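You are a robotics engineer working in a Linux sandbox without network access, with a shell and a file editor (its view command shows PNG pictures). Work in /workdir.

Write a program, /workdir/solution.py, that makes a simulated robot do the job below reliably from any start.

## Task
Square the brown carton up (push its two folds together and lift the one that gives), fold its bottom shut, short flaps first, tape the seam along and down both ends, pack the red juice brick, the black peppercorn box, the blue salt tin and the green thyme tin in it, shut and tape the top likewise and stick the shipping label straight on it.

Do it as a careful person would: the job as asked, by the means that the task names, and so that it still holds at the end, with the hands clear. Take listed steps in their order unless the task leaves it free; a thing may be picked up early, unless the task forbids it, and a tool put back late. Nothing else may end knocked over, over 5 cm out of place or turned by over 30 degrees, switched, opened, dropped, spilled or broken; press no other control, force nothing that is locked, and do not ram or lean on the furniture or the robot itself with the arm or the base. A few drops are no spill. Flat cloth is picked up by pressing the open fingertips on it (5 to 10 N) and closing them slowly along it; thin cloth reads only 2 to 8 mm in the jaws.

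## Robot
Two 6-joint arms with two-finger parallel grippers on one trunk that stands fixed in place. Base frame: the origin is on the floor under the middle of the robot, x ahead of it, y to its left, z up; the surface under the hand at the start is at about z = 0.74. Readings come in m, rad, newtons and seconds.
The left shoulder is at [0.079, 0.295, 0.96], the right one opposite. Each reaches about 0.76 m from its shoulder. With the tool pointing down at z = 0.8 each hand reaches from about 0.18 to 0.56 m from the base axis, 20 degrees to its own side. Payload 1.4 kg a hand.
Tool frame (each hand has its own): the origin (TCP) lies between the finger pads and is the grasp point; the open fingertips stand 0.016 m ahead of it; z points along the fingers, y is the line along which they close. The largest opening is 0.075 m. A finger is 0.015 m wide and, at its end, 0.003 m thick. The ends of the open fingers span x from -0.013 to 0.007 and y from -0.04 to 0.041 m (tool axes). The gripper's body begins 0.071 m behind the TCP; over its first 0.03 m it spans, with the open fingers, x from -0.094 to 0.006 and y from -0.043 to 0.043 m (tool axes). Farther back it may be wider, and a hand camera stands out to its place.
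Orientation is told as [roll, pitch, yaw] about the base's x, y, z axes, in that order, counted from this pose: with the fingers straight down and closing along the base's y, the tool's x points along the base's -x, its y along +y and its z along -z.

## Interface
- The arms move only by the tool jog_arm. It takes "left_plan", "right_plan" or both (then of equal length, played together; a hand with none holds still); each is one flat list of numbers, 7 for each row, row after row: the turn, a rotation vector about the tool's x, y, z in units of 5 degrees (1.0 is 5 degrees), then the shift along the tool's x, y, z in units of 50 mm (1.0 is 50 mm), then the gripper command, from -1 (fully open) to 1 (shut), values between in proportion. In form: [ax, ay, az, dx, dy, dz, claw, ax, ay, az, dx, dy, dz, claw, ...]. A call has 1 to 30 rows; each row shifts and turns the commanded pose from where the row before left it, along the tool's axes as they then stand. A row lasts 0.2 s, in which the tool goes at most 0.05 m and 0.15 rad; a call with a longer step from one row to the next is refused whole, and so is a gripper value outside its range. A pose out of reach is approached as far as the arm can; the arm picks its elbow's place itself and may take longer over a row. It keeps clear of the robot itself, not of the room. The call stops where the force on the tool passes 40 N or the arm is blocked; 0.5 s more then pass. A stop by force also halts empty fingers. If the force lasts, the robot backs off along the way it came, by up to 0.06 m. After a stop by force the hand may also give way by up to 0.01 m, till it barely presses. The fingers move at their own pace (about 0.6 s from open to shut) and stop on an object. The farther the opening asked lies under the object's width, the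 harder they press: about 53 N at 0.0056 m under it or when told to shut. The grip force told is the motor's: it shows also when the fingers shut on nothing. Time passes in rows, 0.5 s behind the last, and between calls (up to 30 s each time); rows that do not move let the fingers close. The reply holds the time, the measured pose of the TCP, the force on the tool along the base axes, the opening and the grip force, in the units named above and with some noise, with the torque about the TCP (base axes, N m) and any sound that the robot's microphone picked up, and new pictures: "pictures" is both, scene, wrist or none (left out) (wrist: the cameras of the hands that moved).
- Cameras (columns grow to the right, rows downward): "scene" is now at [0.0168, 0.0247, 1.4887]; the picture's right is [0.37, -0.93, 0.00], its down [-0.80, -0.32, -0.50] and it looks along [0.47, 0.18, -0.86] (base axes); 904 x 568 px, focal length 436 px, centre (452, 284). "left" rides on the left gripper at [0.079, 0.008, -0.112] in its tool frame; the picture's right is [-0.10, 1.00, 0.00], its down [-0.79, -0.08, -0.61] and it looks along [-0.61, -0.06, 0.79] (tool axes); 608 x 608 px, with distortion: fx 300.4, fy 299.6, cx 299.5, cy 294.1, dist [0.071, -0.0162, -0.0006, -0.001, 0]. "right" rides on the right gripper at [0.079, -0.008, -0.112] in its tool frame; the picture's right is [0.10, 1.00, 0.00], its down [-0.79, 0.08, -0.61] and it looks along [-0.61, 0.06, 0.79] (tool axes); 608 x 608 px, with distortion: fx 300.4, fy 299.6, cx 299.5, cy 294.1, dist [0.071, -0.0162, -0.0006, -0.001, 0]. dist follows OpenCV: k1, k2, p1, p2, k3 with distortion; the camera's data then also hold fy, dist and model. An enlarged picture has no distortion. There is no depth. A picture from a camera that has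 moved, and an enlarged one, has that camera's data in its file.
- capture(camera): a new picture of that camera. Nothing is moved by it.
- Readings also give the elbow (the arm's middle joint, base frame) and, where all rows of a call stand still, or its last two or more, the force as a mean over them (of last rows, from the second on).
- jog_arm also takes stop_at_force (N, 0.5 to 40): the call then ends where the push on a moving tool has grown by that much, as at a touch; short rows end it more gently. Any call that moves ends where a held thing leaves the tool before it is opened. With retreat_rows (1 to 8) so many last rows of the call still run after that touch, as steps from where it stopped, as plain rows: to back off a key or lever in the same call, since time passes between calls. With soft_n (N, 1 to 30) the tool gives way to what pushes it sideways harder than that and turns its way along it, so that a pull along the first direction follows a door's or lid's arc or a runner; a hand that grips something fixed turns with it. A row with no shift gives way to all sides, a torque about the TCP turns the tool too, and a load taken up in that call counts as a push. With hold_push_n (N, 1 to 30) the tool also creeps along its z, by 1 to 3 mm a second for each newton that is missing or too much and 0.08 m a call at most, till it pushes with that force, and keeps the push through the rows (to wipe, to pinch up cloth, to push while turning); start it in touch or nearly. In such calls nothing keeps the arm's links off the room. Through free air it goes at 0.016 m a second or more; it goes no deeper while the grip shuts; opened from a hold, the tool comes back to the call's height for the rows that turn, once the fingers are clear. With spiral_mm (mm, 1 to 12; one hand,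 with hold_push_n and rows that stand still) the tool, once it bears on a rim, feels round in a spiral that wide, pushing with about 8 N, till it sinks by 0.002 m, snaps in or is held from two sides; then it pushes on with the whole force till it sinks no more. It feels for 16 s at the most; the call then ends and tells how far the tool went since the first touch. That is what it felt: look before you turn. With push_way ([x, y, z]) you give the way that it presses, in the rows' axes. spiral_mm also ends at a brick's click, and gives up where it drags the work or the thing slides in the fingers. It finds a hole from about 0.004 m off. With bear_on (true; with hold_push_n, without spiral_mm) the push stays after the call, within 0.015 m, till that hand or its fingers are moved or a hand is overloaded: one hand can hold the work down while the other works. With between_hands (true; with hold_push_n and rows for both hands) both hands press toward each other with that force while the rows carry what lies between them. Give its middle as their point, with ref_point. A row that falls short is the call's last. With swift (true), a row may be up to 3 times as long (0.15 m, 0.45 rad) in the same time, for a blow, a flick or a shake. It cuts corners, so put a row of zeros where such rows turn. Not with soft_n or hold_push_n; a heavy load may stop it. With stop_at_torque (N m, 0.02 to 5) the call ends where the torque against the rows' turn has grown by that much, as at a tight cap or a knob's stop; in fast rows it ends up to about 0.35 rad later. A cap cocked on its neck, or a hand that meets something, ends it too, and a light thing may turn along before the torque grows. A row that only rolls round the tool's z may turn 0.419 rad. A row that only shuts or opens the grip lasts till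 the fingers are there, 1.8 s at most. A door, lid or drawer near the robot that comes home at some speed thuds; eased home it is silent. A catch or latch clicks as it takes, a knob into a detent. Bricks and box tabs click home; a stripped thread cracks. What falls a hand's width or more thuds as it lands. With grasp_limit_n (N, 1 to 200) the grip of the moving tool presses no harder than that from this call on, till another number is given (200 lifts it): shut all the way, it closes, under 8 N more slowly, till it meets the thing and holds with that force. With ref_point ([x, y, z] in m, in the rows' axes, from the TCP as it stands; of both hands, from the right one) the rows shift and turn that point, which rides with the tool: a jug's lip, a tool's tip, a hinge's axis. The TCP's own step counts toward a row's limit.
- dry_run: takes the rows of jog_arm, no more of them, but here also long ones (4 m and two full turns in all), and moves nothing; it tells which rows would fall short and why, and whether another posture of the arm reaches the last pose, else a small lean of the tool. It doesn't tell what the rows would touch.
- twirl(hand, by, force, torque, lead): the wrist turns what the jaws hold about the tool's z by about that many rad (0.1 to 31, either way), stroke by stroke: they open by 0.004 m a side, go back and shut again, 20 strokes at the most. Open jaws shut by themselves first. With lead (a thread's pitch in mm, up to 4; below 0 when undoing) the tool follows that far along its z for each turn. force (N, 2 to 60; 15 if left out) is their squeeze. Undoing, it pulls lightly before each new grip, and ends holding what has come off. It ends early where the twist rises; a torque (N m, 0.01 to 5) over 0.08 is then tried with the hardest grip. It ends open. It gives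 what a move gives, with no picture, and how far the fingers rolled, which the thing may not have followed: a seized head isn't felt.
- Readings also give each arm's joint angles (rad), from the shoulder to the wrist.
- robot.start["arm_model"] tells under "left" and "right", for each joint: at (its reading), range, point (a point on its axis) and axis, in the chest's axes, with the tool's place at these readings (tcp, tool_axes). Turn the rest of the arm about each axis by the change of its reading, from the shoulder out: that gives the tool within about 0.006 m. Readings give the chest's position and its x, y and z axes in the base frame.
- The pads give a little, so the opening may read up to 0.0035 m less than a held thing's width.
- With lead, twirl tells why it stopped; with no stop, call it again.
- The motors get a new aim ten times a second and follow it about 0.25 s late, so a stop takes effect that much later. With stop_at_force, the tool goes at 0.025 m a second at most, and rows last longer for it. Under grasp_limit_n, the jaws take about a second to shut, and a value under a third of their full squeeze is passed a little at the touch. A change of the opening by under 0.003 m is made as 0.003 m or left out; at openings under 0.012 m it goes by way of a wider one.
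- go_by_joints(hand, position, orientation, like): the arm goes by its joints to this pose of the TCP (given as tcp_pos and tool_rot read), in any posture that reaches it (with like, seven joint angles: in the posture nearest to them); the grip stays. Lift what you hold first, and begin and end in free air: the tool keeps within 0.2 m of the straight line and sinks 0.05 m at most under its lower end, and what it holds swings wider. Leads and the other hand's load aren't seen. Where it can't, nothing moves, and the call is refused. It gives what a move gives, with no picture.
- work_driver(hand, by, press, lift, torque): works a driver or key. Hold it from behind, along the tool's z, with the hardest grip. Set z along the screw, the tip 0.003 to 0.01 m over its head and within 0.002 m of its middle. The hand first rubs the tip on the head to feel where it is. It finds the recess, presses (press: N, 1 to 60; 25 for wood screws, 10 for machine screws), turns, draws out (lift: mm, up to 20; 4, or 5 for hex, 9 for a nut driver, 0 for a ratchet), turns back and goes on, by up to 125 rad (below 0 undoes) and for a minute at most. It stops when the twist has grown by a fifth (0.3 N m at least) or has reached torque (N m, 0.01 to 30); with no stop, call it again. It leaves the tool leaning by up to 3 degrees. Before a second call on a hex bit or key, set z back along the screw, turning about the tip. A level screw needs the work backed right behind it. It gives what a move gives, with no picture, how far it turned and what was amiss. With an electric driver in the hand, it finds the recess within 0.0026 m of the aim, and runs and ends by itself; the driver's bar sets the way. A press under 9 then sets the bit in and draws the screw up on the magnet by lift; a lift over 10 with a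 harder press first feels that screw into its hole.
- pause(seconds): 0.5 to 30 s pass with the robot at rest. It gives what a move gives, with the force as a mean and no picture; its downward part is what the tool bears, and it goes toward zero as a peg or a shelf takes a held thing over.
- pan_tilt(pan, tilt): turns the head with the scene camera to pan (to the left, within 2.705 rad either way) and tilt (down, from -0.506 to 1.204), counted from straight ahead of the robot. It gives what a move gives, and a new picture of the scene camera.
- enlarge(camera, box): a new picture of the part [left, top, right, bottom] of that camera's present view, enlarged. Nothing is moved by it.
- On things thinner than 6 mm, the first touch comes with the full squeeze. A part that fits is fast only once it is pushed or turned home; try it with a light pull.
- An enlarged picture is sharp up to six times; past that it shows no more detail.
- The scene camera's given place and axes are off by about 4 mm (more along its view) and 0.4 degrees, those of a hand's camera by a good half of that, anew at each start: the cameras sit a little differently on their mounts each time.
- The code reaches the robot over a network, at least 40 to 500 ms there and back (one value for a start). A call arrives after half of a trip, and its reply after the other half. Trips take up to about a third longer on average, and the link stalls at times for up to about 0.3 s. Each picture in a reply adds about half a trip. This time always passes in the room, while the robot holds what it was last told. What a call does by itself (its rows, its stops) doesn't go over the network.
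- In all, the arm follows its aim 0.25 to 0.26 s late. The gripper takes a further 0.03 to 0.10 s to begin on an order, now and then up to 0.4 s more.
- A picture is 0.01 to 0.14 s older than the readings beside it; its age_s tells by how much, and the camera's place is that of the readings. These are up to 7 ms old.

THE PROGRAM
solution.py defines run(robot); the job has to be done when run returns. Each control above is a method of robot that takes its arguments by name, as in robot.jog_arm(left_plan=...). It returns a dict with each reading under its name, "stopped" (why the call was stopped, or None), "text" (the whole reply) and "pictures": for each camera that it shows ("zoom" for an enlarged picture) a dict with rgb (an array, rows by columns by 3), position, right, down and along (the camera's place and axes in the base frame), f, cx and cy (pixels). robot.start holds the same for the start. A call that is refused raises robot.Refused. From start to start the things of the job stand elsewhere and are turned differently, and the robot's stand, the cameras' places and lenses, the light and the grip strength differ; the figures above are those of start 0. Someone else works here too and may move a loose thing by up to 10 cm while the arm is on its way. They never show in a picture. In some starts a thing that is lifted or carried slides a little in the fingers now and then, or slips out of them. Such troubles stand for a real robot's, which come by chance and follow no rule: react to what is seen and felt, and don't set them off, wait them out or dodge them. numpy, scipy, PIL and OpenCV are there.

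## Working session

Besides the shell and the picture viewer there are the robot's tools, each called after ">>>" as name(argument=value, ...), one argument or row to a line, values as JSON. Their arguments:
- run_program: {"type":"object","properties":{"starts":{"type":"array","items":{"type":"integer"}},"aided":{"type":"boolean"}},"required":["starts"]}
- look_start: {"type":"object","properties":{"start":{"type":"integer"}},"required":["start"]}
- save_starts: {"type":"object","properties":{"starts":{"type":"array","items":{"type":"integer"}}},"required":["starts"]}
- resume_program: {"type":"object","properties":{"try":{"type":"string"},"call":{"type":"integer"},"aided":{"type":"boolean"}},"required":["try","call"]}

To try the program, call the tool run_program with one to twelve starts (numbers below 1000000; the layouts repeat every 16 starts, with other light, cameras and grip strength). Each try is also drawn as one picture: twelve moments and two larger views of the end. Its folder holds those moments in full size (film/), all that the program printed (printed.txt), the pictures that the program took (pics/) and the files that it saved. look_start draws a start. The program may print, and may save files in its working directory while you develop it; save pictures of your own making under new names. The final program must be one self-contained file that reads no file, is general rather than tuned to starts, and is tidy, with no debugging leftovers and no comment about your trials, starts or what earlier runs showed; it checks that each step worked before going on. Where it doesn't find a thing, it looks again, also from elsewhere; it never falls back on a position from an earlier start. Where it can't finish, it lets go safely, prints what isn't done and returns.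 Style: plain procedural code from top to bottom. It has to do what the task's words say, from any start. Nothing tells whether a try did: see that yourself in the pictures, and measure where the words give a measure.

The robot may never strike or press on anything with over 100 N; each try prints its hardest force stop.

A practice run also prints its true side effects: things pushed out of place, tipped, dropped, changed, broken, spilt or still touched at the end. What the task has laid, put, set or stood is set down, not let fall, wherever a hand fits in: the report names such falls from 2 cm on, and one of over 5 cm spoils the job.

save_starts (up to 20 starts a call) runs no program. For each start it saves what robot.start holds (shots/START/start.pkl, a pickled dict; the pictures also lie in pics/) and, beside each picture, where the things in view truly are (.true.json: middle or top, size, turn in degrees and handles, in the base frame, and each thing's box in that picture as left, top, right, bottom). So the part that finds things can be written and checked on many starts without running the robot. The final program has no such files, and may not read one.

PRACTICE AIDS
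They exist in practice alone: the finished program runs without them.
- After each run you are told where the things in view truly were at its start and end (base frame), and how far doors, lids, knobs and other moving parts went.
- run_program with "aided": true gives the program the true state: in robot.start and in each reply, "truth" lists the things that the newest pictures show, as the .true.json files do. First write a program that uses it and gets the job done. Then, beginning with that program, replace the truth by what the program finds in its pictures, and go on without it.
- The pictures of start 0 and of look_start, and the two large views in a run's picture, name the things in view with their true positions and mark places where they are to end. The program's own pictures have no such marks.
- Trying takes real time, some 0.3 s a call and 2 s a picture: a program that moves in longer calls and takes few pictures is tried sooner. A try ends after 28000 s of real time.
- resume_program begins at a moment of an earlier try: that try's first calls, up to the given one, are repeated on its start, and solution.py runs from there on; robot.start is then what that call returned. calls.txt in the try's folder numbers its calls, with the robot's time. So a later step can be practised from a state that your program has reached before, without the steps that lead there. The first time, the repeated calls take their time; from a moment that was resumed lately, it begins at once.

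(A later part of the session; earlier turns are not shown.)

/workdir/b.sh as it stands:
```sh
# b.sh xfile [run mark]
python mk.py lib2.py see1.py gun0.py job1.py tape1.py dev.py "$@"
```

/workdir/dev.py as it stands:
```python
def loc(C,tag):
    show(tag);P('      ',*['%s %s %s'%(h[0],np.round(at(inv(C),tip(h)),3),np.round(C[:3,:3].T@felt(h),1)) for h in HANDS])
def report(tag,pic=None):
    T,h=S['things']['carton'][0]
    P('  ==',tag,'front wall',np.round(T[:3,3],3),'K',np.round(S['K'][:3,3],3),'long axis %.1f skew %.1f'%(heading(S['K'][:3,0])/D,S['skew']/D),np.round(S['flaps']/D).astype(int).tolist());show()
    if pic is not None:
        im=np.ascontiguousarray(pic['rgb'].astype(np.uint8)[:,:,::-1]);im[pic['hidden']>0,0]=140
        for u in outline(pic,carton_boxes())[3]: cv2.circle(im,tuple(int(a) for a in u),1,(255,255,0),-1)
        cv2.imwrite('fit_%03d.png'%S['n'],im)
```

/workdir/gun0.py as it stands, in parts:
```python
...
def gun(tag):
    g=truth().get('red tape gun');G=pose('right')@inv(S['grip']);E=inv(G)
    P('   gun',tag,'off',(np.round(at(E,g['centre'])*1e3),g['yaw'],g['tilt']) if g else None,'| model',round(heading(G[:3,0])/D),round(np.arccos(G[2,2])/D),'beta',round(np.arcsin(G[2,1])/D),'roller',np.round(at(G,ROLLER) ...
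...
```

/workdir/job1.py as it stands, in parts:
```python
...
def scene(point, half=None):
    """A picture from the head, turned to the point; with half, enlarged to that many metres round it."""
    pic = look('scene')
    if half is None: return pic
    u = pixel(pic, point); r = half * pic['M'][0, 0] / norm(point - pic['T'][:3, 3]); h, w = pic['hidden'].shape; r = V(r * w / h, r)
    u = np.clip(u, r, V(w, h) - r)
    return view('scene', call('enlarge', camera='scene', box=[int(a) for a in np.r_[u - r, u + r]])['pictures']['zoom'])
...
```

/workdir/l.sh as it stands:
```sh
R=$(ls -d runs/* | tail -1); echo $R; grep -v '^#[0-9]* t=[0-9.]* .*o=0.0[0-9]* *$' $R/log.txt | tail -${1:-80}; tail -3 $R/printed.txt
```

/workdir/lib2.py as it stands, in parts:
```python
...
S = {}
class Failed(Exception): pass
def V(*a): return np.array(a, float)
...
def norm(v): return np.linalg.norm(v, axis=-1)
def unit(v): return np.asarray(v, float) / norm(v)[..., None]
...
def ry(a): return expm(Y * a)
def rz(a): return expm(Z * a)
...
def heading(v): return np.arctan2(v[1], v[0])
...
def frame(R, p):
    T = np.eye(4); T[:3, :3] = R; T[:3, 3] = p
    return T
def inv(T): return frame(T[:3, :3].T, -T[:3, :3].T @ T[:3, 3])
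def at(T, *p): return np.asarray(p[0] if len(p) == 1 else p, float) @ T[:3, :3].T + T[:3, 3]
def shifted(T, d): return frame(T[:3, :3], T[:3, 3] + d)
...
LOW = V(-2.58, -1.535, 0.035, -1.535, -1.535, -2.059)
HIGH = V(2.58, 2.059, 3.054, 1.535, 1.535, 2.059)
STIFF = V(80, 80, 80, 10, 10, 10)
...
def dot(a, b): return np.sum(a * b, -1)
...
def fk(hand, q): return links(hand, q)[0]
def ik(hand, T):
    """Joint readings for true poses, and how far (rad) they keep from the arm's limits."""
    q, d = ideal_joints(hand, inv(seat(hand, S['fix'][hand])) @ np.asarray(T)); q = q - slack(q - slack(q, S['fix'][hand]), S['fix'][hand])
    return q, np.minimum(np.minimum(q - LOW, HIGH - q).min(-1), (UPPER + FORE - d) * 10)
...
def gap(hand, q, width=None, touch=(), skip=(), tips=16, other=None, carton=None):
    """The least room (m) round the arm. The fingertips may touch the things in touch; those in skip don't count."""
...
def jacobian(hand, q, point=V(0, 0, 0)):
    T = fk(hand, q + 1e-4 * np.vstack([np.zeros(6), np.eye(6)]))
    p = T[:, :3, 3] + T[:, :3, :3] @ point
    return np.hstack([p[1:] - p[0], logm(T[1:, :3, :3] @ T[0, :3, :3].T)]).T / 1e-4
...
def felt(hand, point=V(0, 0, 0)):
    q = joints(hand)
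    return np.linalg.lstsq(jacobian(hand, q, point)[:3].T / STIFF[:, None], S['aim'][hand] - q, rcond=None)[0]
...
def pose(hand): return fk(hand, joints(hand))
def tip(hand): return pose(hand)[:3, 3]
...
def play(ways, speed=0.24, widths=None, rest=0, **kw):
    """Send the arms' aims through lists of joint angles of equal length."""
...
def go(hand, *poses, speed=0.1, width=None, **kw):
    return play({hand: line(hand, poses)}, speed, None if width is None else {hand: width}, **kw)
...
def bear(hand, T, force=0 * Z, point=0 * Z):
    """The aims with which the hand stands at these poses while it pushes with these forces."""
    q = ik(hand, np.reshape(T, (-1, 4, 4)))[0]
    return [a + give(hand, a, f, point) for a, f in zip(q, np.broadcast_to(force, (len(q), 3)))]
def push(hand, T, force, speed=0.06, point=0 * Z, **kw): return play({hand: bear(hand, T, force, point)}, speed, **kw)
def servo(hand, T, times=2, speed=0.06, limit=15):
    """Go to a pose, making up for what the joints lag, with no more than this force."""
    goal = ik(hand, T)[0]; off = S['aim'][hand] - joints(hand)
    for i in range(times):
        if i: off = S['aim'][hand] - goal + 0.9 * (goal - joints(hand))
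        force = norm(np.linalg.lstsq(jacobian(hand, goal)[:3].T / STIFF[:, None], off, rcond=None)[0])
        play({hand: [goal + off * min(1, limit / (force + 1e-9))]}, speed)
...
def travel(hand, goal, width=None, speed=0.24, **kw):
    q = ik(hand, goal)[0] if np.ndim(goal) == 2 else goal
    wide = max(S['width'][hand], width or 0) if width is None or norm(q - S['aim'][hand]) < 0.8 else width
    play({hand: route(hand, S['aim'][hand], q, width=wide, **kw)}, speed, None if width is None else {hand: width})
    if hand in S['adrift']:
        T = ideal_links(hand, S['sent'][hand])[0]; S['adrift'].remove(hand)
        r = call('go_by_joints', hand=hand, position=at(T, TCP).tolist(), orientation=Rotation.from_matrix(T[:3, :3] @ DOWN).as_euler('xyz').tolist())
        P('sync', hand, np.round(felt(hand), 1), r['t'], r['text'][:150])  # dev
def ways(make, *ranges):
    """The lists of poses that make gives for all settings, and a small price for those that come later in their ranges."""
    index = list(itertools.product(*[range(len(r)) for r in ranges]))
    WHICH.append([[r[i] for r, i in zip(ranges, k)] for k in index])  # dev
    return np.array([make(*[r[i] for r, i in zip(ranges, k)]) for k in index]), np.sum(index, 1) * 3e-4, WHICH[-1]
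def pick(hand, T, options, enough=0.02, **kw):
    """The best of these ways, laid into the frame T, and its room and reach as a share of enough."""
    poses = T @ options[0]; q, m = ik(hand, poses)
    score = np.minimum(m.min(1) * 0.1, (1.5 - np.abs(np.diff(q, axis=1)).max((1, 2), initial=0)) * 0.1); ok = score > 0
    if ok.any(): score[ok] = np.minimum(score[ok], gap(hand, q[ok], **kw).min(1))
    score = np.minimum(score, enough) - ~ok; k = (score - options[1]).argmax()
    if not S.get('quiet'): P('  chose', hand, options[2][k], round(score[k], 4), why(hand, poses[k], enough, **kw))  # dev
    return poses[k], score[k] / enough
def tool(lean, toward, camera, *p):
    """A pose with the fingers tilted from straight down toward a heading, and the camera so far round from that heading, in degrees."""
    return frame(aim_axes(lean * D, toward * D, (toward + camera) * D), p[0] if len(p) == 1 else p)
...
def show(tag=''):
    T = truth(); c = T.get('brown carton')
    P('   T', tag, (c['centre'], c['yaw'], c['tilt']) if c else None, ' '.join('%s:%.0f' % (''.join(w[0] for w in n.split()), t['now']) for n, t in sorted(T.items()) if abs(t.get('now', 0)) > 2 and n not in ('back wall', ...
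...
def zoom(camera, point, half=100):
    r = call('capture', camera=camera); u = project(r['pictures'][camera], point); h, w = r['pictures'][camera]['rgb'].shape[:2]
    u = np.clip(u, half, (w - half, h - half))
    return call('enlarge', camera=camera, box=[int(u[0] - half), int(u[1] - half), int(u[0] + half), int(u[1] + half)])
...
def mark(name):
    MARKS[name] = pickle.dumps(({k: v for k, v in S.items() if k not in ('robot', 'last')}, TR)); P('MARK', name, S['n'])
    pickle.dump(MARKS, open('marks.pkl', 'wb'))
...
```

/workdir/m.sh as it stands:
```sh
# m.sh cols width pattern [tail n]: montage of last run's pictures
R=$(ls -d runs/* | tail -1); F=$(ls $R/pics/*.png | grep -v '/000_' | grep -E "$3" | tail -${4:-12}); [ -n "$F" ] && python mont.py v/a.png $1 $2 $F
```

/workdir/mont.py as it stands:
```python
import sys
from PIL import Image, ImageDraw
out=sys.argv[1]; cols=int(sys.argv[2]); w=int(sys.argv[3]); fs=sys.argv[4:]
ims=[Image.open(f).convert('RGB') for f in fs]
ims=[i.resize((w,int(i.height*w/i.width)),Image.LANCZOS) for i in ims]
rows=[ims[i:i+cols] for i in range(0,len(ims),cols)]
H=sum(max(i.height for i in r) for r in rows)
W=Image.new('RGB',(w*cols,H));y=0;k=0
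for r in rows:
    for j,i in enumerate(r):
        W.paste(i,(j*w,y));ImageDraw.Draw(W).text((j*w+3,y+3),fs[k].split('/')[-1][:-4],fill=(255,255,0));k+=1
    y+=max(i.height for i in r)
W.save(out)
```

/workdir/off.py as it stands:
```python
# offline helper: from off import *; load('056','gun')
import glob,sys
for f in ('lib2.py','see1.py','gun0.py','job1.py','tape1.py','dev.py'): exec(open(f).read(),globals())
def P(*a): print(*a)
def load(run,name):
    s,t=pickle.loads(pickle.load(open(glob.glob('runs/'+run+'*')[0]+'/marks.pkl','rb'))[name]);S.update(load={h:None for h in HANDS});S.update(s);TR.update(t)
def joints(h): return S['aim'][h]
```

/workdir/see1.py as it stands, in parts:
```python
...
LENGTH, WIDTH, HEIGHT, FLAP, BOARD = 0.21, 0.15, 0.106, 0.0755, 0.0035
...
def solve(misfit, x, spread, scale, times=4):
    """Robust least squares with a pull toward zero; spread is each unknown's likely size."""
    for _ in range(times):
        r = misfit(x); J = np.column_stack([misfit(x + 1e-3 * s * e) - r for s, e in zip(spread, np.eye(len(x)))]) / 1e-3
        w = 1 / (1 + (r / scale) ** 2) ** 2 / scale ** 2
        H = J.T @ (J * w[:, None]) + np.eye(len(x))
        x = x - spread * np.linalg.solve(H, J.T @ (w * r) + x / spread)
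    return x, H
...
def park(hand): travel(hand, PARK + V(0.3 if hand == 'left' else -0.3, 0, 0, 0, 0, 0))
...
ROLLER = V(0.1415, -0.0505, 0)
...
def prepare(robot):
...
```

View /workdir/v/a.png

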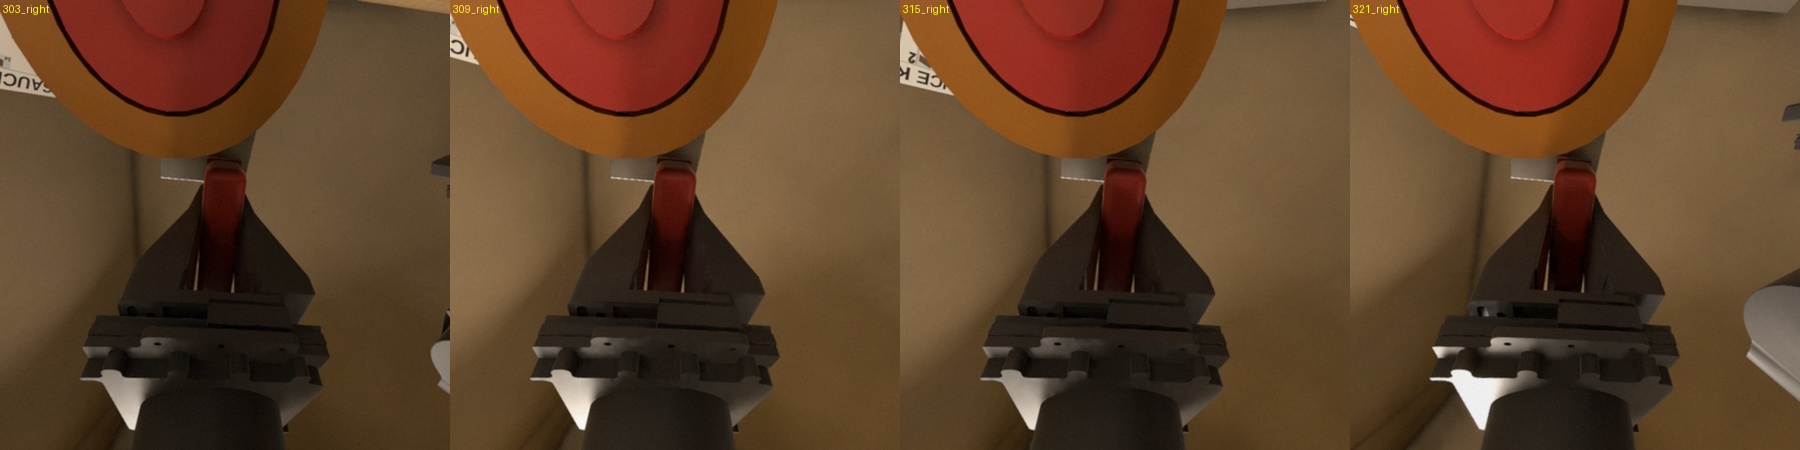

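```bash
cd /workdir && cat > tape1.py <<'E'
# ---- taping
END = LENGTH / 2 + BOARD
def seam(K):
    """The frame on the middle of the upper seam: x along it toward the robot, z up."""
    return frame(rz(heading(-np.sign(K[0, 0]) * K[:3, 0])), K[:3, 3] + (HEIGHT / 2 + BOARD) * Z)
def gun_pose(p, tilt):
    """The hand's pose in the seam's frame, with the gun's roller at this place and its handle tilted forward."""
    R = ry(tilt * D) @ np.column_stack([-Z, -X, Y])
    return frame(R, p - R @ ROLLER) @ S['grip']
def roller(H): return at(inv(H) @ pose('right') @ inv(S['grip']), ROLLER)
def press_roller(H, p, tilt, force, hold, speed=0.05):
    """Bring the roller to this place with this force, while the left hand holds the carton against it."""
    F = H[:3, :3] @ force
    r = play({'right': bear('right', H @ gun_pose(p, tilt), F, at(inv(S['grip']), ROLLER)), 'left': bear('left', hold[0], -F * V(1, 1, 0) - hold[1] * Z)}, speed)
    P('  roller', np.round(roller(H), 3), np.round(p, 3), round(tilt), np.round(force, 1), np.round(H[:3, :3].T @ felt('right', at(inv(S['grip']), ROLLER)), 1), 'L', np.round(at(inv(H), tip('left')), 3), re.findall('heard.*', r['text'])); show()  # dev
    return r
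def roll(H, into, step, tilt, hold, done, push=4):
    """Roll along a face of the carton in steps, keeping to the seam's line, till done says so."""
    start = roller(H); force = into * push + unit(step) * 1.5; free = 1 - np.abs(into)
    for _ in range(30):
        p = roller(H) * V(1, 0, 1) + step
        press_roller(H, p, tilt(p), force, hold)
        if done(roller(H), start): return
        J = H[:3, :3].T @ jacobian('right', joints('right'), at(inv(S['grip']), ROLLER))[:3]
        force = into * push + free * np.clip(force + 0.7 * np.linalg.solve(J / STIFF @ J.T, free * (p - roller(H))), -6, 6)
    raise Failed('the roller is stuck')
def both_flaps(angle, x, lean, width):
    """The pose, in the seam's frame, in which the open fingertips bear on both long flaps at this angle."""
    r = (WIDTH / 2 - width / 2) / np.sin(angle)
    return tool(lean, 180, 180, x, 0, r * np.cos(angle))
def side_hold(K, H):
    """The best way for the left hand to press on the left flap beside the gun's track."""
    track = [H @ gun_pose(V(x, 0, z), t) for x, z, t in ((-0.06, 0.012, 3), (0, 0.012, 15), (0.05, 0.012, 30), (END, 0.012, 45), (END + 0.012, -0.05, 50))]
    def way(lean, toward, x):
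        T = tool(lean, toward, toward + 180, x, -0.056, 0)
        return [shifted(T, V(0, -0.02, 0.04)), T]
    def way(lean, x): return [tool(lean, 90, 180, x, -0.056 - y, z) for y, z in ((0.02, 0.04), (0, 0))]
    return pick('left', H, ways(way, (45, 50, 40, 55), (0, 0.02, -0.02, 0.04)), 0.015, width=0.07, touch=['carton'], other=ik('right', track)[0])
E
cat > x10.py <<'E'
def run(robot):
    st=prepare(robot);K=S['K'];H=seam(K);A=H[:3,:3];grip=S['grip']
    if st=='held':
        hold=S['hold'],16;p=V(-END-0.012,0,-0.055)
        travel('right',H@gun_pose(p-0.03*X,3),speed=0.15);servo('right',H@gun_pose(p-0.012*X,3));gun('near')
        press_roller(H,p,3,3*X,hold)
        roll(H,X,0.008*Z,lambda p:3,hold,lambda p,s:p[0]>s[0]+0.008 and p[2]>-0.01,3.5)
        press_roller(H,roller(H),3,-5*Z,hold)
        roll(H,-Z,0.015*X,lambda p:3,hold,lambda p,s:p[0]>-0.045,5)
        gun('half');mark('half');st='half'
    if st=='half':
        press_roller(H,roller(H),3,-8*Z,(S['hold'],10))
        go('left',S['hold'],shifted(S['hold'],A@V(0.02,0,0.06)));loc(H,'left off')
        (up,T),rating=side_hold(K,H);travel('left',up,0.07);scene(K[:3,3],0.25);go('left',T);push('left',T,-12*Z);hold=T,12;loc(H,'side')
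        tilt=lambda p:np.interp(p[0],(-0.04,END),(3,48))
        roll(H,-Z,0.015*X,tilt,hold,lambda p,s:p[2]<s[2]-0.008 and p[0]>END-0.01,5);scene(K[:3,3],0.25)
        press_roller(H,roller(H),50,-3.5*X,hold)
        roll(H,-X,-0.008*Z,lambda p:52,hold,lambda p,s:p[2]<-0.05,3.5);scene(K[:3,3],0.25);gun('end');S['hold']=T;mark('end');st='end'
    if st=='end':
        hold=S['hold'],12;p=roller(H)
        for t in (45,38,30,22):
            press_roller(H,p,t,-4*X,hold);gun(t)
        scene(K[:3,3],0.25)
        for d in (0.01,0.03,0.06): press_roller(H,p+d*X,22,0*X,hold)
        scene(K[:3,3],0.25);mark('cut')
E
sh b.sh x10.py 057 held; cat > t8.py <<'E'
from off import *
load('057','held')
K=S['K'];H=seam(K)
print(side_hold(K,H))
E
python t8.py
```

```text
runs/057_start6 call 247
  chose left [55, 0.04] 0.0146 {'reach': ((0.15), 0, [-0.3, 0.5, 1.3, 1.4, -1.0, 1.6])}
(array([[[ 0.1656,  0.9574, -0.2366,  0.4036],
        [ 0.5491, -0.2888, -0.7843,  0.0749],
        [-0.8192,  0.    , -0.5736,  0.965 ],
        [ 0.    ,  0.    ,  0.    ,  1.    ]],

       [[ 0.1656,  0.9574, -0.2366,  0.3978],
        [ 0.5491, -0.2888, -0.7843,  0.0558],
        [-0.8192,  0.    , -0.5736,  0.925 ],
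        [ 0.    ,  0.    ,  0.    ,  1.    ]]]), np.float64(0.9736233155976597))
```

>>> resume_program(
  try="057_start6",
  call=247,
  aided=true,
)

```text
start 6: the program ran to its end; ended at 442 s after 49 calls; force stops 0; side effects: kit carton back bottom is still touched; kc gun is still touched; picture: runs/058_start6/film.png
truly, at the start (base frame, m): brown carton middle [0.505, 0.1, 0.742], turned -90.0 degrees; red juice brick middle [0.398, 0.269, 0.758], turned 2.0 degrees; brown carton inside top [0.458, 0.1, 0.818], turned -90.0 degrees; black peppercorn box middle [0.41, 0.37, 0.755], turned 0.0 degrees; blue salt tin middle [0.594, 0.443, 0.76], turned -133.0 degrees; green thyme tin middle [0.488, 0.39, 0.759], turned -179.0 degrees; shipping label middle [0.65, 0.3, 0.815], turned -90.0 degrees; brown carton back bottom flap middle [0.414, -0.05, 0.751], turned to 0.0 degrees (shut 90.0, open 0.0); brown carton front bottom flap middle [0.414, 0.1, 0.742], turned to 0.0 degrees (shut 90.0, open 0.0); brown carton left bottom flap middle [0.418, 0.13, 0.748], turned to 0.0 degrees (shut 90.0, open 0.0); brown carton right bottom flap middle [0.418, -0.08, 0.744], turned to -0.0 degrees (shut 90.0, open 0.0); brown carton back wall middle [0.505, -0.05, 0.751], turned to 178.0 degrees (shut 90.0, open 0.0); brown carton left wall middle [0.505, 0.13, 0.748], turned to 2.0 degrees (shut 90.0, open 0.0); brown carton back top flap middle [0.596, -0.05, 0.751], turned to 0.0 degrees (shut 90.0, open 0.0); brown carton left top flap middle [0.592, 0.13, 0.748], turned to 0.0 degrees (shut 90.0, open 0.0); brown carton front top flap middle [0.596, 0.1, 0.742], turned to 0.0 degrees (shut 90.0, open 0.0)
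truly, at the end (base frame, m): brown carton middle [0.407, -0.083, 0.869], turned -14.0 degrees; red juice brick middle [0.398, 0.269, 0.758], turned 2.0 degrees; brown carton inside top [0.426, -0.008, 0.916], turned -14.0 degrees; black peppercorn box middle [0.41, 0.37, 0.755], turned 0.0 degrees; blue salt tin middle [0.594, 0.443, 0.76], turned -133.0 degrees; green thyme tin middle [0.488, 0.39, 0.759], turned -179.0 degrees; shipping label middle [0.65, 0.3, 0.815], turned -90.0 degrees; brown carton back bottom flap middle [0.442, 0.028, 0.922], turned to 90.3 degrees (shut 90.0, open 0.0); brown carton left bottom flap middle [0.362, 0.007, 0.918], turned to 90.0 degrees (shut 90.0, open 0.0); red tape gun middle [0.237, 0.031, 1.021], turned -16.0 degrees; brown carton back wall middle [0.451, 0.065, 0.869], turned to 92.6 degrees (shut 90.0, open 0.0); brown carton left wall middle [0.326, 0.018, 0.869], turned to 87.4 degrees (shut 90.0, open 0.0); brown carton front bottom flap middle [0.417, -0.046, 0.922], turned to 90.3 degrees (shut 90.0, open 0.0); brown carton right bottom flap middle [0.496, -0.024, 0.918], turned to 90.0 degrees (shut 90.0, open 0.0); brown carton right wall middle [0.533, -0.035, 0.869], turned to 87.4 degrees (shut 90.0, open 0.0); brown carton front top flap middle [0.407, -0.082, 0.778], turned to 0.9 degrees (shut 90.0, open 0.0)
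truly, parts that move: brown carton back bottom flap turns from 90 (shut) to 0 (open) degrees: 0 at the start, 0 to 90.3 on the way, 90.3 at the end; brown carton front bottom flap turns from 90 (shut) to 0 (open) degrees: 0 at the start, 0 to 90.3 on the way, 90.3 at the end; brown carton left bottom flap turns from 90 (shut) to 0 (open) degrees: 0 at the start, 0 to 90 on the way, 90 at the end; brown carton right bottom flap turns from 90 (shut) to 0 (open) degrees: -0 at the start, -0 to 90 on the way, 90 at the end; brown carton back wall turns from 90 (shut) to 0 (open) degrees: 178 at the start, 92.6 to 178 on the way, 92.6 at the end; brown carton left wall turns from 90 (shut) to 0 (open) degrees: 2 at the start, 2 to 87.5 on the way, 87.4 at the end; brown carton back top flap turns from 90 (shut) to 0 (open) degrees: 0 at the start, 0 to 0.7 on the way, 0.7 at the end; brown carton left top flap turns from 90 (shut) to 0 (open) degrees: 0 at the start, 0 to 0 on the way, 0 at the end
```

```bash
cd /workdir && grep -v '^#' runs/058_start6/log.txt | sed 's/ lbf.*//' | awk '/^  roller/{printf "%s", $0; next} {print}' | cut -c1-230; sh m.sh 3 600 zoom 6
```

```text
   gun near off (array([2., 2., 7.]), -6.0, 91) | model -12 90 beta 4 roller [ 0.55  -0.048  0.872] F [-0.1 -0.5  1.5] o 0.0218
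  roller [-0.112  0.003 -0.064] [-0.12   0.    -0.055] 3 [3. 0. 0.] [2.4 0.7 1.4] L [ 0.073 -0.003 -0.002] []   T  ([0.389, -0.075, 0.869], -19.0, 90) bbf:90 fbf:90
  roller [-0.111  0.002 -0.061] [-0.112  0.    -0.056] 3 [3.5 0.  1.5] [3.1 0.7 2.2] L [ 0.073 -0.003 -0.002] []   T  ([0.389, -0.075, 0.869], -19.0, 90) bbf:90 fbf:90
  roller [-0.112  0.001 -0.056] [-0.111  0.    -0.053] 3 [3.5 0.2 2.2] [3.2 0.6 2.3] L [ 0.073 -0.003 -0.002] []   T  ([0.389, -0.075, 0.869], -19.0, 90) bbf:90 fbf:90
  roller [-0.111  0.001 -0.054] [-0.112  0.    -0.048] 3 [3.5 0.1 2.4] [3.3 1.6 3.4] L [ 0.073 -0.003 -0.002] ['heard: rip']   T  ([0.389, -0.075, 0.869], -19.0, 90) bbf:90 fbf:90
  roller [-0.111 -0.    -0.047] [-0.111  0.    -0.046] 3 [3.5 0.7 3.4] [3.3 1.9 3.3] L [ 0.073 -0.003 -0.002] []   T  ([0.389, -0.075, 0.869], -19.0, 90) bbf:90 fbf:90
  roller [-0.112 -0.    -0.04 ] [-0.111  0.    -0.039] 3 [3.5 0.9 3.7] [3.3 1.8 3.4] L [ 0.073 -0.003 -0.002] []   T  ([0.389, -0.075, 0.869], -19.0, 90) bbf:90 fbf:90
  roller [-0.111 -0.    -0.031] [-0.112  0.    -0.032] 3 [3.5 1.  3.9] [3.3 1.7 3.3] L [ 0.073 -0.003 -0.002] []   T  ([0.389, -0.075, 0.869], -19.0, 90) bbf:90 fbf:90
  roller [-0.111 -0.001 -0.023] [-0.111  0.    -0.023] 3 [3.5 1.  3.8] [3.3 1.8 3.1] L [ 0.073 -0.003 -0.002] []   T  ([0.389, -0.075, 0.869], -19.0, 90) bbf:90 fbf:90
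  roller [-0.111 -0.001 -0.014] [-0.111  0.    -0.015] 3 [3.5 1.1 3.8] [3.3 2.  3.1] L [ 0.073 -0.003 -0.002] []   T  ([0.389, -0.075, 0.869], -19.0, 90) bbf:90 fbf:90
  roller [-0.11  -0.001 -0.002] [-0.111  0.    -0.006] 3 [3.5 1.1 3.7] [3.2 1.6 2.3] L [ 0.073 -0.003 -0.002] []   T  ([0.389, -0.075, 0.869], -19.0, 90) bbf:90 fbf:90
  roller [-0.075  0.002  0.01 ] [-0.11   0.     0.006] 3 [3.5 1.  3.2] [1.1 0.6 0.9] L [ 0.072 -0.003 -0.002] []   T  ([0.389, -0.075, 0.869], -19.0, 90) bbf:90 fbf:90
  roller [-0.061  0.003  0.008] [-0.075  0.002  0.01 ] 3 [-0. -0. -5.] [-0.8  0.3 -5.4] L [ 0.075 -0.002 -0.002] ['heard: snap, rip']   T  ([0.389, -0.075, 0.869], -19.0, 90) bbf:90 fbf:90
  roller [-0.03   0.001  0.008] [-0.046  0.     0.008] 3 [ 1.5  0.  -5. ] [ 0.5  0.1 -5.6] L [ 0.074 -0.002 -0.002] ['heard: rip']   T  ([0.389, -0.075, 0.869], -19.0, 90) bbf:90 fbf:90
   gun half off (array([-2.,  3.,  6.]), 64.0, 90) | model -71 90 beta 0 roller [ 0.449 -0.019  0.933] F [-0.5  0.  -5.6] o 0.0218
MARK half 263
  roller [-0.03   0.003  0.007] [-0.03   0.001  0.008] 3 [-0. -0. -8.] [-0.1 -0.3 -8. ] L [ 0.074 -0.001 -0.002] []   T  ([0.389, -0.075, 0.869], -19.0, 90) bbf:90 fbf:90
   T left off ([0.389, -0.075, 0.869], -19.0, 90) bbf:90 fbf:90
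       l [ 0.09  -0.002  0.053] [ 0.7 -0.4  2.7] r [-0.056 -0.016  0.195] [-1.1 -1.4 -7.2]
  chose left [55, 0.04] 0.0146 {'reach': ((0.15), 0, [-0.3, 0.5, 1.3, 1.4, -1.0, 1.6])}
   T side ([0.389, -0.075, 0.869], -19.0, 90) bbf:90 fbf:90
       l [ 0.042 -0.061  0.   ] [ -0.4   1.9 -12.7] r [-0.056 -0.016  0.195] [-1.  -1.4 -7. ]
  roller [ 0.006 -0.001  0.007] [-0.014  0.     0.007] 11 [ 1.5  0.  -5. ] [-0.1  0.1 -6.1] L [ 0.039 -0.059  0.   ] ['heard: rip']   T  ([0.389, -0.075, 0.869], -19.0, 90) bbf:90 fbf:90
  roller [ 0.023 -0.003  0.006] [0.021 0.    0.007] 21 [ 0.5  0.2 -5. ] [ 0.3  1.  -4.5] L [ 0.039 -0.059  0.   ] ['heard: rip']   T  ([0.389, -0.075, 0.869], -19.0, 90) bbf:90 fbf:90
  roller [0.038 0.001 0.006] [0.038 0.    0.006] 27 [ 0.5  0.7 -5. ] [ 0.1  0.7 -5. ] L [ 0.039 -0.06  -0.   ] ['heard: rip']   T  ([0.389, -0.075, 0.869], -19.0, 90) bbf:90 fbf:90
  roller [0.051 0.001 0.005] [0.053 0.    0.006] 31 [ 0.5  0.6 -5. ] [ 0.3  0.2 -4.9] L [ 0.039 -0.059 -0.   ] ['heard: rip']   T  ([0.389, -0.075, 0.869], -19.0, 90) bbf:90 fbf:90
  roller [0.064 0.    0.005] [0.066 0.    0.005] 35 [ 0.6  0.4 -5. ] [ 0.6  0.4 -4.9] L [ 0.039 -0.059  0.   ] []   T  ([0.389, -0.075, 0.869], -19.0, 90) bbf:90 fbf:90
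  roller [0.077 0.001 0.005] [0.079 0.    0.005] 39 [ 0.8  0.6 -5. ] [ 0.6  0.1 -5.2] L [ 0.039 -0.059  0.   ] ['heard: rip']   T  ([0.389, -0.075, 0.869], -19.0, 90) bbf:90 fbf:90
  roller [0.09  0.001 0.005] [0.092 0.    0.005] 43 [ 1.   0.6 -5. ] [ 0.8  0.2 -4.8] L [ 0.039 -0.058  0.   ] []   T  ([0.389, -0.075, 0.869], -19.0, 90) bbf:90 fbf:90
  roller [0.106 0.    0.005] [0.105 0.    0.005] 47 [ 1.1  0.6 -5. ] [ 0.6  0.2 -4.8] L [ 0.038 -0.059  0.   ] ['heard: rip']   T  ([0.389, -0.075, 0.869], -19.0, 90) bbf:90 fbf:90
  roller [ 0.133  0.019 -0.034] [0.121 0.    0.005] 48 [ 0.9  0.3 -5. ] [1.2 1.4 0. ] L [ 0.038 -0.059  0.   ] []   T  ([0.389, -0.075, 0.869], -19.0, 90) bbf:90 fbf:90
  roller [ 0.126  0.029 -0.039] [ 0.133  0.019 -0.034] 50 [-3.5 -0.  -0. ] [-1.9  0.1  2.1] L [ 0.047 -0.057 -0.   ] []   T  ([0.389, -0.075, 0.869], -19.0, 90) bbf:90 fbf:90
  roller [ 0.124  0.012 -0.057] [ 0.126  0.    -0.047] 52 [-3.5 -0.  -1.5] [-5.2 -2.5 -1.7] L [ 0.047 -0.057 -0.   ] []   T  ([0.389, -0.075, 0.869], -19.0, 90) bbf:90 fbf:90
   gun end off (array([-4.,  1.,  4.]), -19.0, 89) | model -19 88 beta 51 roller [0.298 0.015 0.868] F [ 5.7  0.9 -1.7] o 0.0218
MARK end 285
  roller [ 0.115  0.018 -0.054] [ 0.124  0.012 -0.057] 45 [-4. -0. -0.] [-3.4 -0.7 -0.6] L [ 0.049 -0.056  0.   ] []   T  ([0.399, -0.08, 0.869], -16.0, 90) bbf:90 fbf:90
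   gun 45 off (array([-4.,  1.,  4.]), -18.0, 90) | model -19 89 beta 47 roller [0.305 0.007 0.871] F [ 3.5 -0.3 -0.6] o 0.0218
  roller [ 0.109  0.022 -0.061] [ 0.124  0.012 -0.057] 38 [-4. -0. -0.] [0.3 3.2 3.5] L [ 0.049 -0.056  0.   ] ['heard: snap']   T  ([0.406, -0.083, 0.869], -14.0, 90) bbf:90 fbf:90
   gun 38 off (array([-3., -0.,  5.]), -19.0, 89) | model -20 89 beta 40 roller [0.309 0.002 0.864] F [-1.2 -3.   3.5] o 0.0218
  roller [ 0.112  0.014 -0.058] [ 0.124  0.012 -0.057] 30 [-4. -0. -0.] [-0.4  3.7  4. ] L [ 0.05  -0.056 -0.   ] []   T  ([0.407, -0.082, 0.869], -14.0, 90) bbf:90 fbf:90
   gun 30 off (array([-3., -1.,  4.]), -17.0, 90) | model -18 90 beta 32 roller [0.309 0.01  0.867] F [-0.7 -3.7  4. ] o 0.0218
  roller [ 0.115  0.007 -0.051] [ 0.124  0.012 -0.057] 22 [-4. -0. -0.] [-2.5  1.8  1.1] L [ 0.05  -0.056  0.   ] []   T  ([0.407, -0.083, 0.869], -14.0, 90) bbf:90 fbf:90
   gun 22 off (array([-4., -2.,  5.]), -12.0, 92) | model -14 91 beta 24 roller [0.308 0.017 0.874] F [ 1.9 -2.4  1.1] o 0.0218
  roller [ 0.132  0.015 -0.06 ] [ 0.134  0.012 -0.057] 22 [0. 0. 0.] [0.6 1.2 1.6] L [ 0.043 -0.056  0.   ] []   T  ([0.407, -0.083, 0.869], -14.0, 90) bbf:90 fbf:90
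  roller [ 0.151  0.012 -0.06 ] [ 0.154  0.012 -0.057] 22 [0. 0. 0.] [1.  2.4 2.9] L [ 0.043 -0.056  0.   ] []   T  ([0.407, -0.083, 0.869], -14.0, 90) bbf:90 fbf:90
  roller [ 0.182  0.009 -0.058] [ 0.184  0.012 -0.057] 22 [0. 0. 0.] [0.9 2.4 2.7] L [ 0.043 -0.056  0.   ] []   T  ([0.407, -0.083, 0.869], -14.0, 90) bbf:90 fbf:90
MARK cut 296
```

View /workdir/v/a.png

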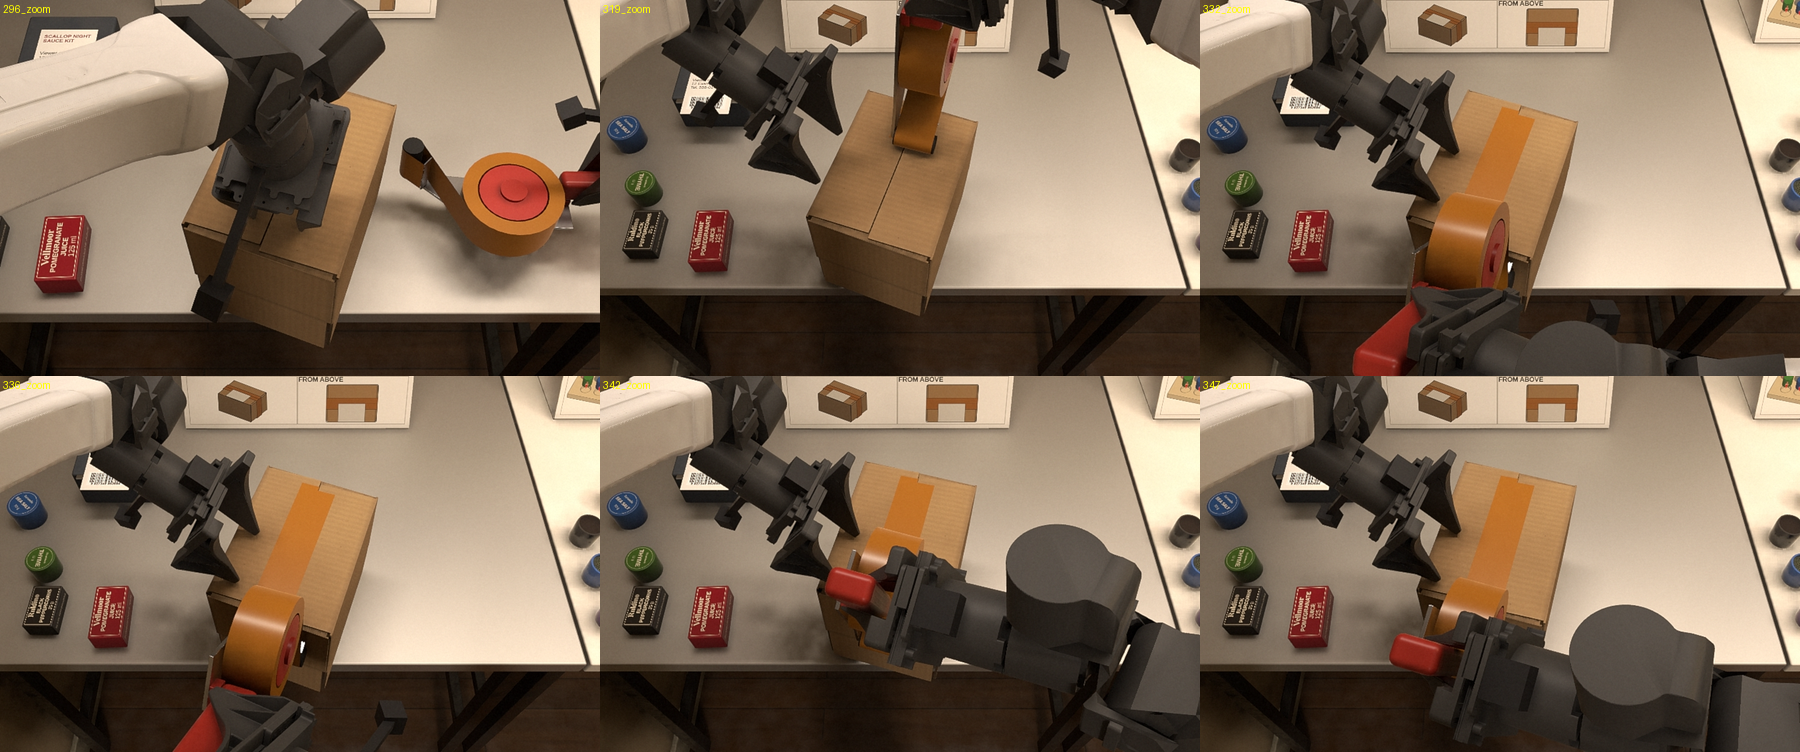

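```bash
cd /workdir && cat >> tape1.py <<'E'
def peek(hand, point, way, d=0.22):  # dev
    Q = S['rng'].uniform(LOW + V(0.9, 0.9, 0.6, 0.1, 0.1, 0.1), HIGH - V(0.9, 0.3, 0.3, 0.1, 0.1, 0.1), (300000, 6))
    T = fk(hand, Q) @ S['mount'][hand]; v = point - T[:, :3, 3]; r = norm(v); v = unit(v)
    ok = (abs(r - d) < 0.06) & (dot(v, T[:, :3, 2]) > np.cos(25 * D)) & (dot(v, T[:, :3, 1]) < 0.1); Q, v = Q[ok], v[ok]
    ok = gap(hand, Q) > 0.04; Q, v = Q[ok], v[ok]
    travel(hand, Q[dot(v, unit(way)).argmax()]); zoom(hand, point, 150)
E
cat > x11.py <<'E'
def run(robot):
    st=prepare(robot);K=S['K'];H=seam(K);A=H[:3,:3];grip=S['grip']
    go('left',shifted(pose('left'),0.06*Z));park('left')
    go('right',shifted(pose('right'),0.12*Z));travel('right',frame(rz(88*D),V(0.44,-0.28,0.85))@grip)
    scene(K[:3,3],0.16)
    peek('left',at(H,-END,0,-0.02),A@V(1,0,-0.4))
E
sh b.sh x11.py 058 cut && python mock.py 6 && grep -v '^#' log.txt | cut -c1-250 | head
```

```text
runs/058_start6 call 296
```

>>> resume_program(
  try="058_start6",
  call=296,
  aided=true,
)

```text
start 6: the program ran to its end; ended at 463 s after 9 calls; force stops 0; side effects: kc gun is still touched; picture: runs/059_start6/film.png
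truly, at the start (base frame, m): brown carton middle [0.505, 0.1, 0.742], turned -90.0 degrees; red juice brick middle [0.398, 0.269, 0.758], turned 2.0 degrees; brown carton inside top [0.458, 0.1, 0.818], turned -90.0 degrees; black peppercorn box middle [0.41, 0.37, 0.755], turned 0.0 degrees; blue salt tin middle [0.594, 0.443, 0.76], turned -133.0 degrees; green thyme tin middle [0.488, 0.39, 0.759], turned -179.0 degrees; shipping label middle [0.65, 0.3, 0.815], turned -90.0 degrees; brown carton back bottom flap middle [0.414, -0.05, 0.751], turned to 0.0 degrees (shut 90.0, open 0.0); brown carton front bottom flap middle [0.414, 0.1, 0.742], turned to 0.0 degrees (shut 90.0, open 0.0); brown carton left bottom flap middle [0.418, 0.13, 0.748], turned to 0.0 degrees (shut 90.0, open 0.0); brown carton right bottom flap middle [0.418, -0.08, 0.744], turned to -0.0 degrees (shut 90.0, open 0.0); brown carton back wall middle [0.505, -0.05, 0.751], turned to 178.0 degrees (shut 90.0, open 0.0); brown carton left wall middle [0.505, 0.13, 0.748], turned to 2.0 degrees (shut 90.0, open 0.0); brown carton back top flap middle [0.596, -0.05, 0.751], turned to 0.0 degrees (shut 90.0, open 0.0); brown carton left top flap middle [0.592, 0.13, 0.748], turned to 0.0 degrees (shut 90.0, open 0.0); brown carton front top flap middle [0.596, 0.1, 0.742], turned to 0.0 degrees (shut 90.0, open 0.0)
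truly, at the end (base frame, m): brown carton middle [0.415, -0.082, 0.869], turned -12.0 degrees; red juice brick middle [0.398, 0.269, 0.758], turned 2.0 degrees; brown carton inside top [0.431, -0.007, 0.916], turned -12.0 degrees; black peppercorn box middle [0.41, 0.37, 0.755], turned 0.0 degrees; green thyme tin middle [0.488, 0.39, 0.759], turned -179.0 degrees; shipping label middle [0.65, 0.3, 0.815], turned -90.0 degrees; red tape gun middle [0.444, -0.283, 0.848], turned 87.0 degrees; brown carton right bottom flap middle [0.501, -0.02, 0.918], turned to 90.0 degrees (shut 90.0, open 0.0); brown carton back bottom flap middle [0.445, 0.03, 0.922], turned to 90.3 degrees (shut 90.0, open 0.0); blue thyme pot middle [0.475, -0.47, 0.76], turned 90.0 degrees; brown carton front bottom flap middle [0.423, -0.044, 0.922], turned to 90.3 degrees (shut 90.0, open 0.0); purple shallot pot middle [0.4, -0.47, 0.76], turned 90.0 degrees; brown carton right wall middle [0.538, -0.03, 0.869], turned to 87.4 degrees (shut 90.0, open 0.0); brown carton back wall middle [0.453, 0.067, 0.869], turned to 92.6 degrees (shut 90.0, open 0.0); black vinegar pot middle [0.55, -0.47, 0.76], turned 90.0 degrees; brown carton left bottom flap middle [0.366, 0.005, 0.918], turned to 90.0 degrees (shut 90.0, open 0.0)
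truly, parts that move: brown carton back bottom flap turns from 90 (shut) to 0 (open) degrees: 0 at the start, 0 to 90.3 on the way, 90.3 at the end; brown carton front bottom flap turns from 90 (shut) to 0 (open) degrees: 0 at the start, 0 to 90.3 on the way, 90.3 at the end; brown carton left bottom flap turns from 90 (shut) to 0 (open) degrees: 0 at the start, 0 to 90 on the way, 90 at the end; brown carton right bottom flap turns from 90 (shut) to 0 (open) degrees: -0 at the start, -0 to 90 on the way, 90 at the end; brown carton back wall turns from 90 (shut) to 0 (open) degrees: 178 at the start, 92.6 to 178 on the way, 92.6 at the end; brown carton left wall turns from 90 (shut) to 0 (open) degrees: 2 at the start, 2 to 87.4 on the way, 87.4 at the end; brown carton back top flap turns from 90 (shut) to 0 (open) degrees: 0 at the start, 0 to 0 on the way, 0 at the end; brown carton left top flap turns from 90 (shut) to 0 (open) degrees: 0 at the start, 0 to 0 on the way, 0 at the end
```

```bash
cd /workdir && sh m.sh 2 800 zoom 2; sh l.sh 10
```

```text
runs/059_start6
```

View /workdir/v/a.png

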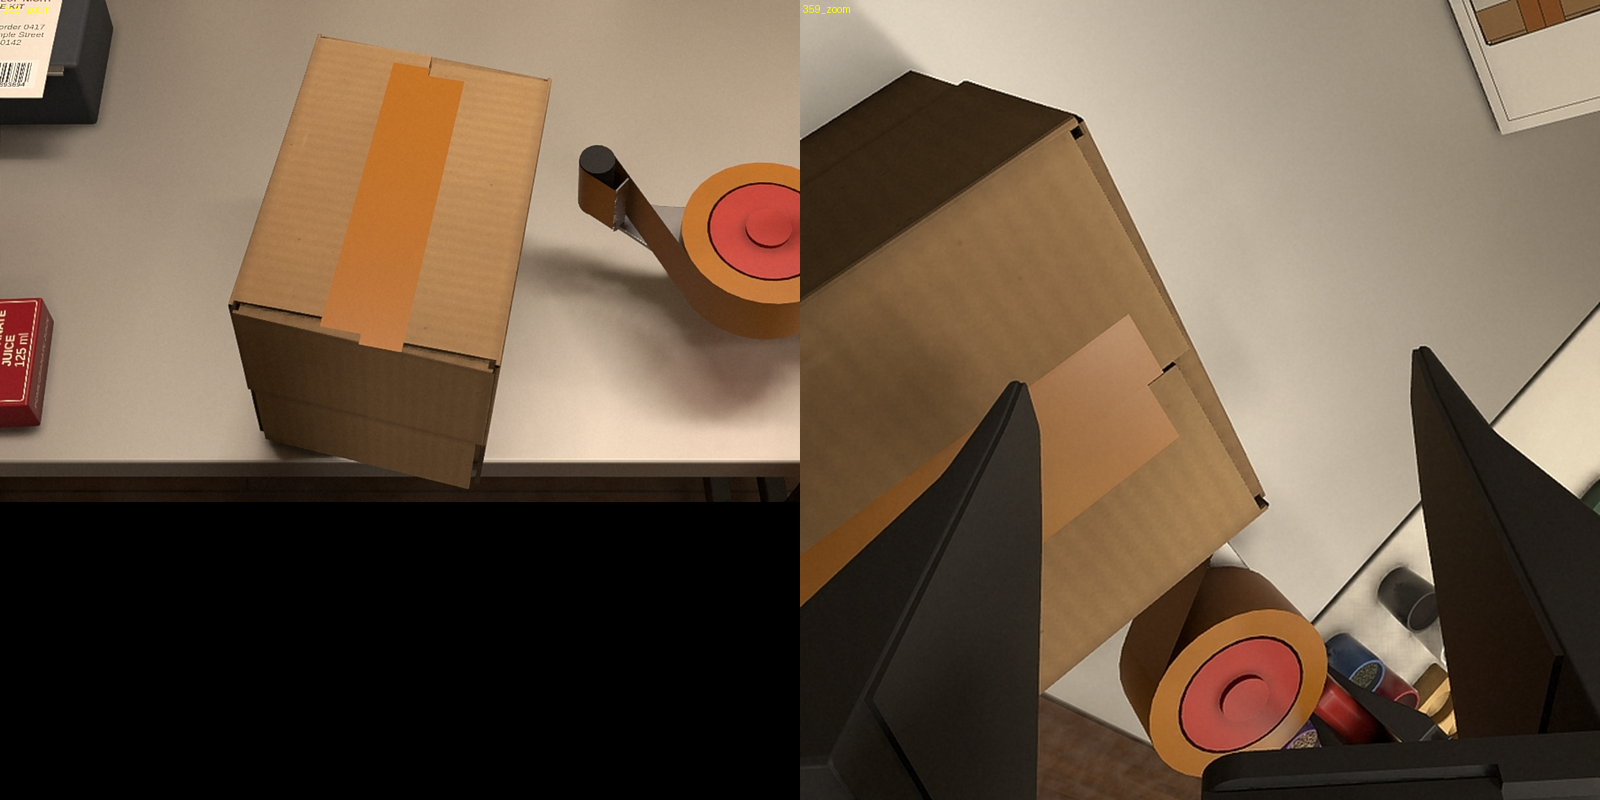

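```bash
cd /workdir && ls runs/059_start6/film; python - <<'E'
import cv2,glob
f=sorted(glob.glob('runs/059_start6/film/*'));print([cv2.imread(x).shape for x in f[-3:]])
im=cv2.imread('runs/059_start6/film.png');print(im.shape)
h=im.shape[0];cv2.imwrite('v/a.png',im[int(h*0.55):])
E
```

```text
00_378s.png
01_378s.png
02_398s.png
03_398s.png
04_420s.png
05_420s.png
06_444s.png
07_444s.png
08_457s.png
09_457s.png
10_463s.png
11_463s.png
[(400, 640, 3), (400, 640, 3), (400, 640, 3)]
(1000, 1280, 3)
```

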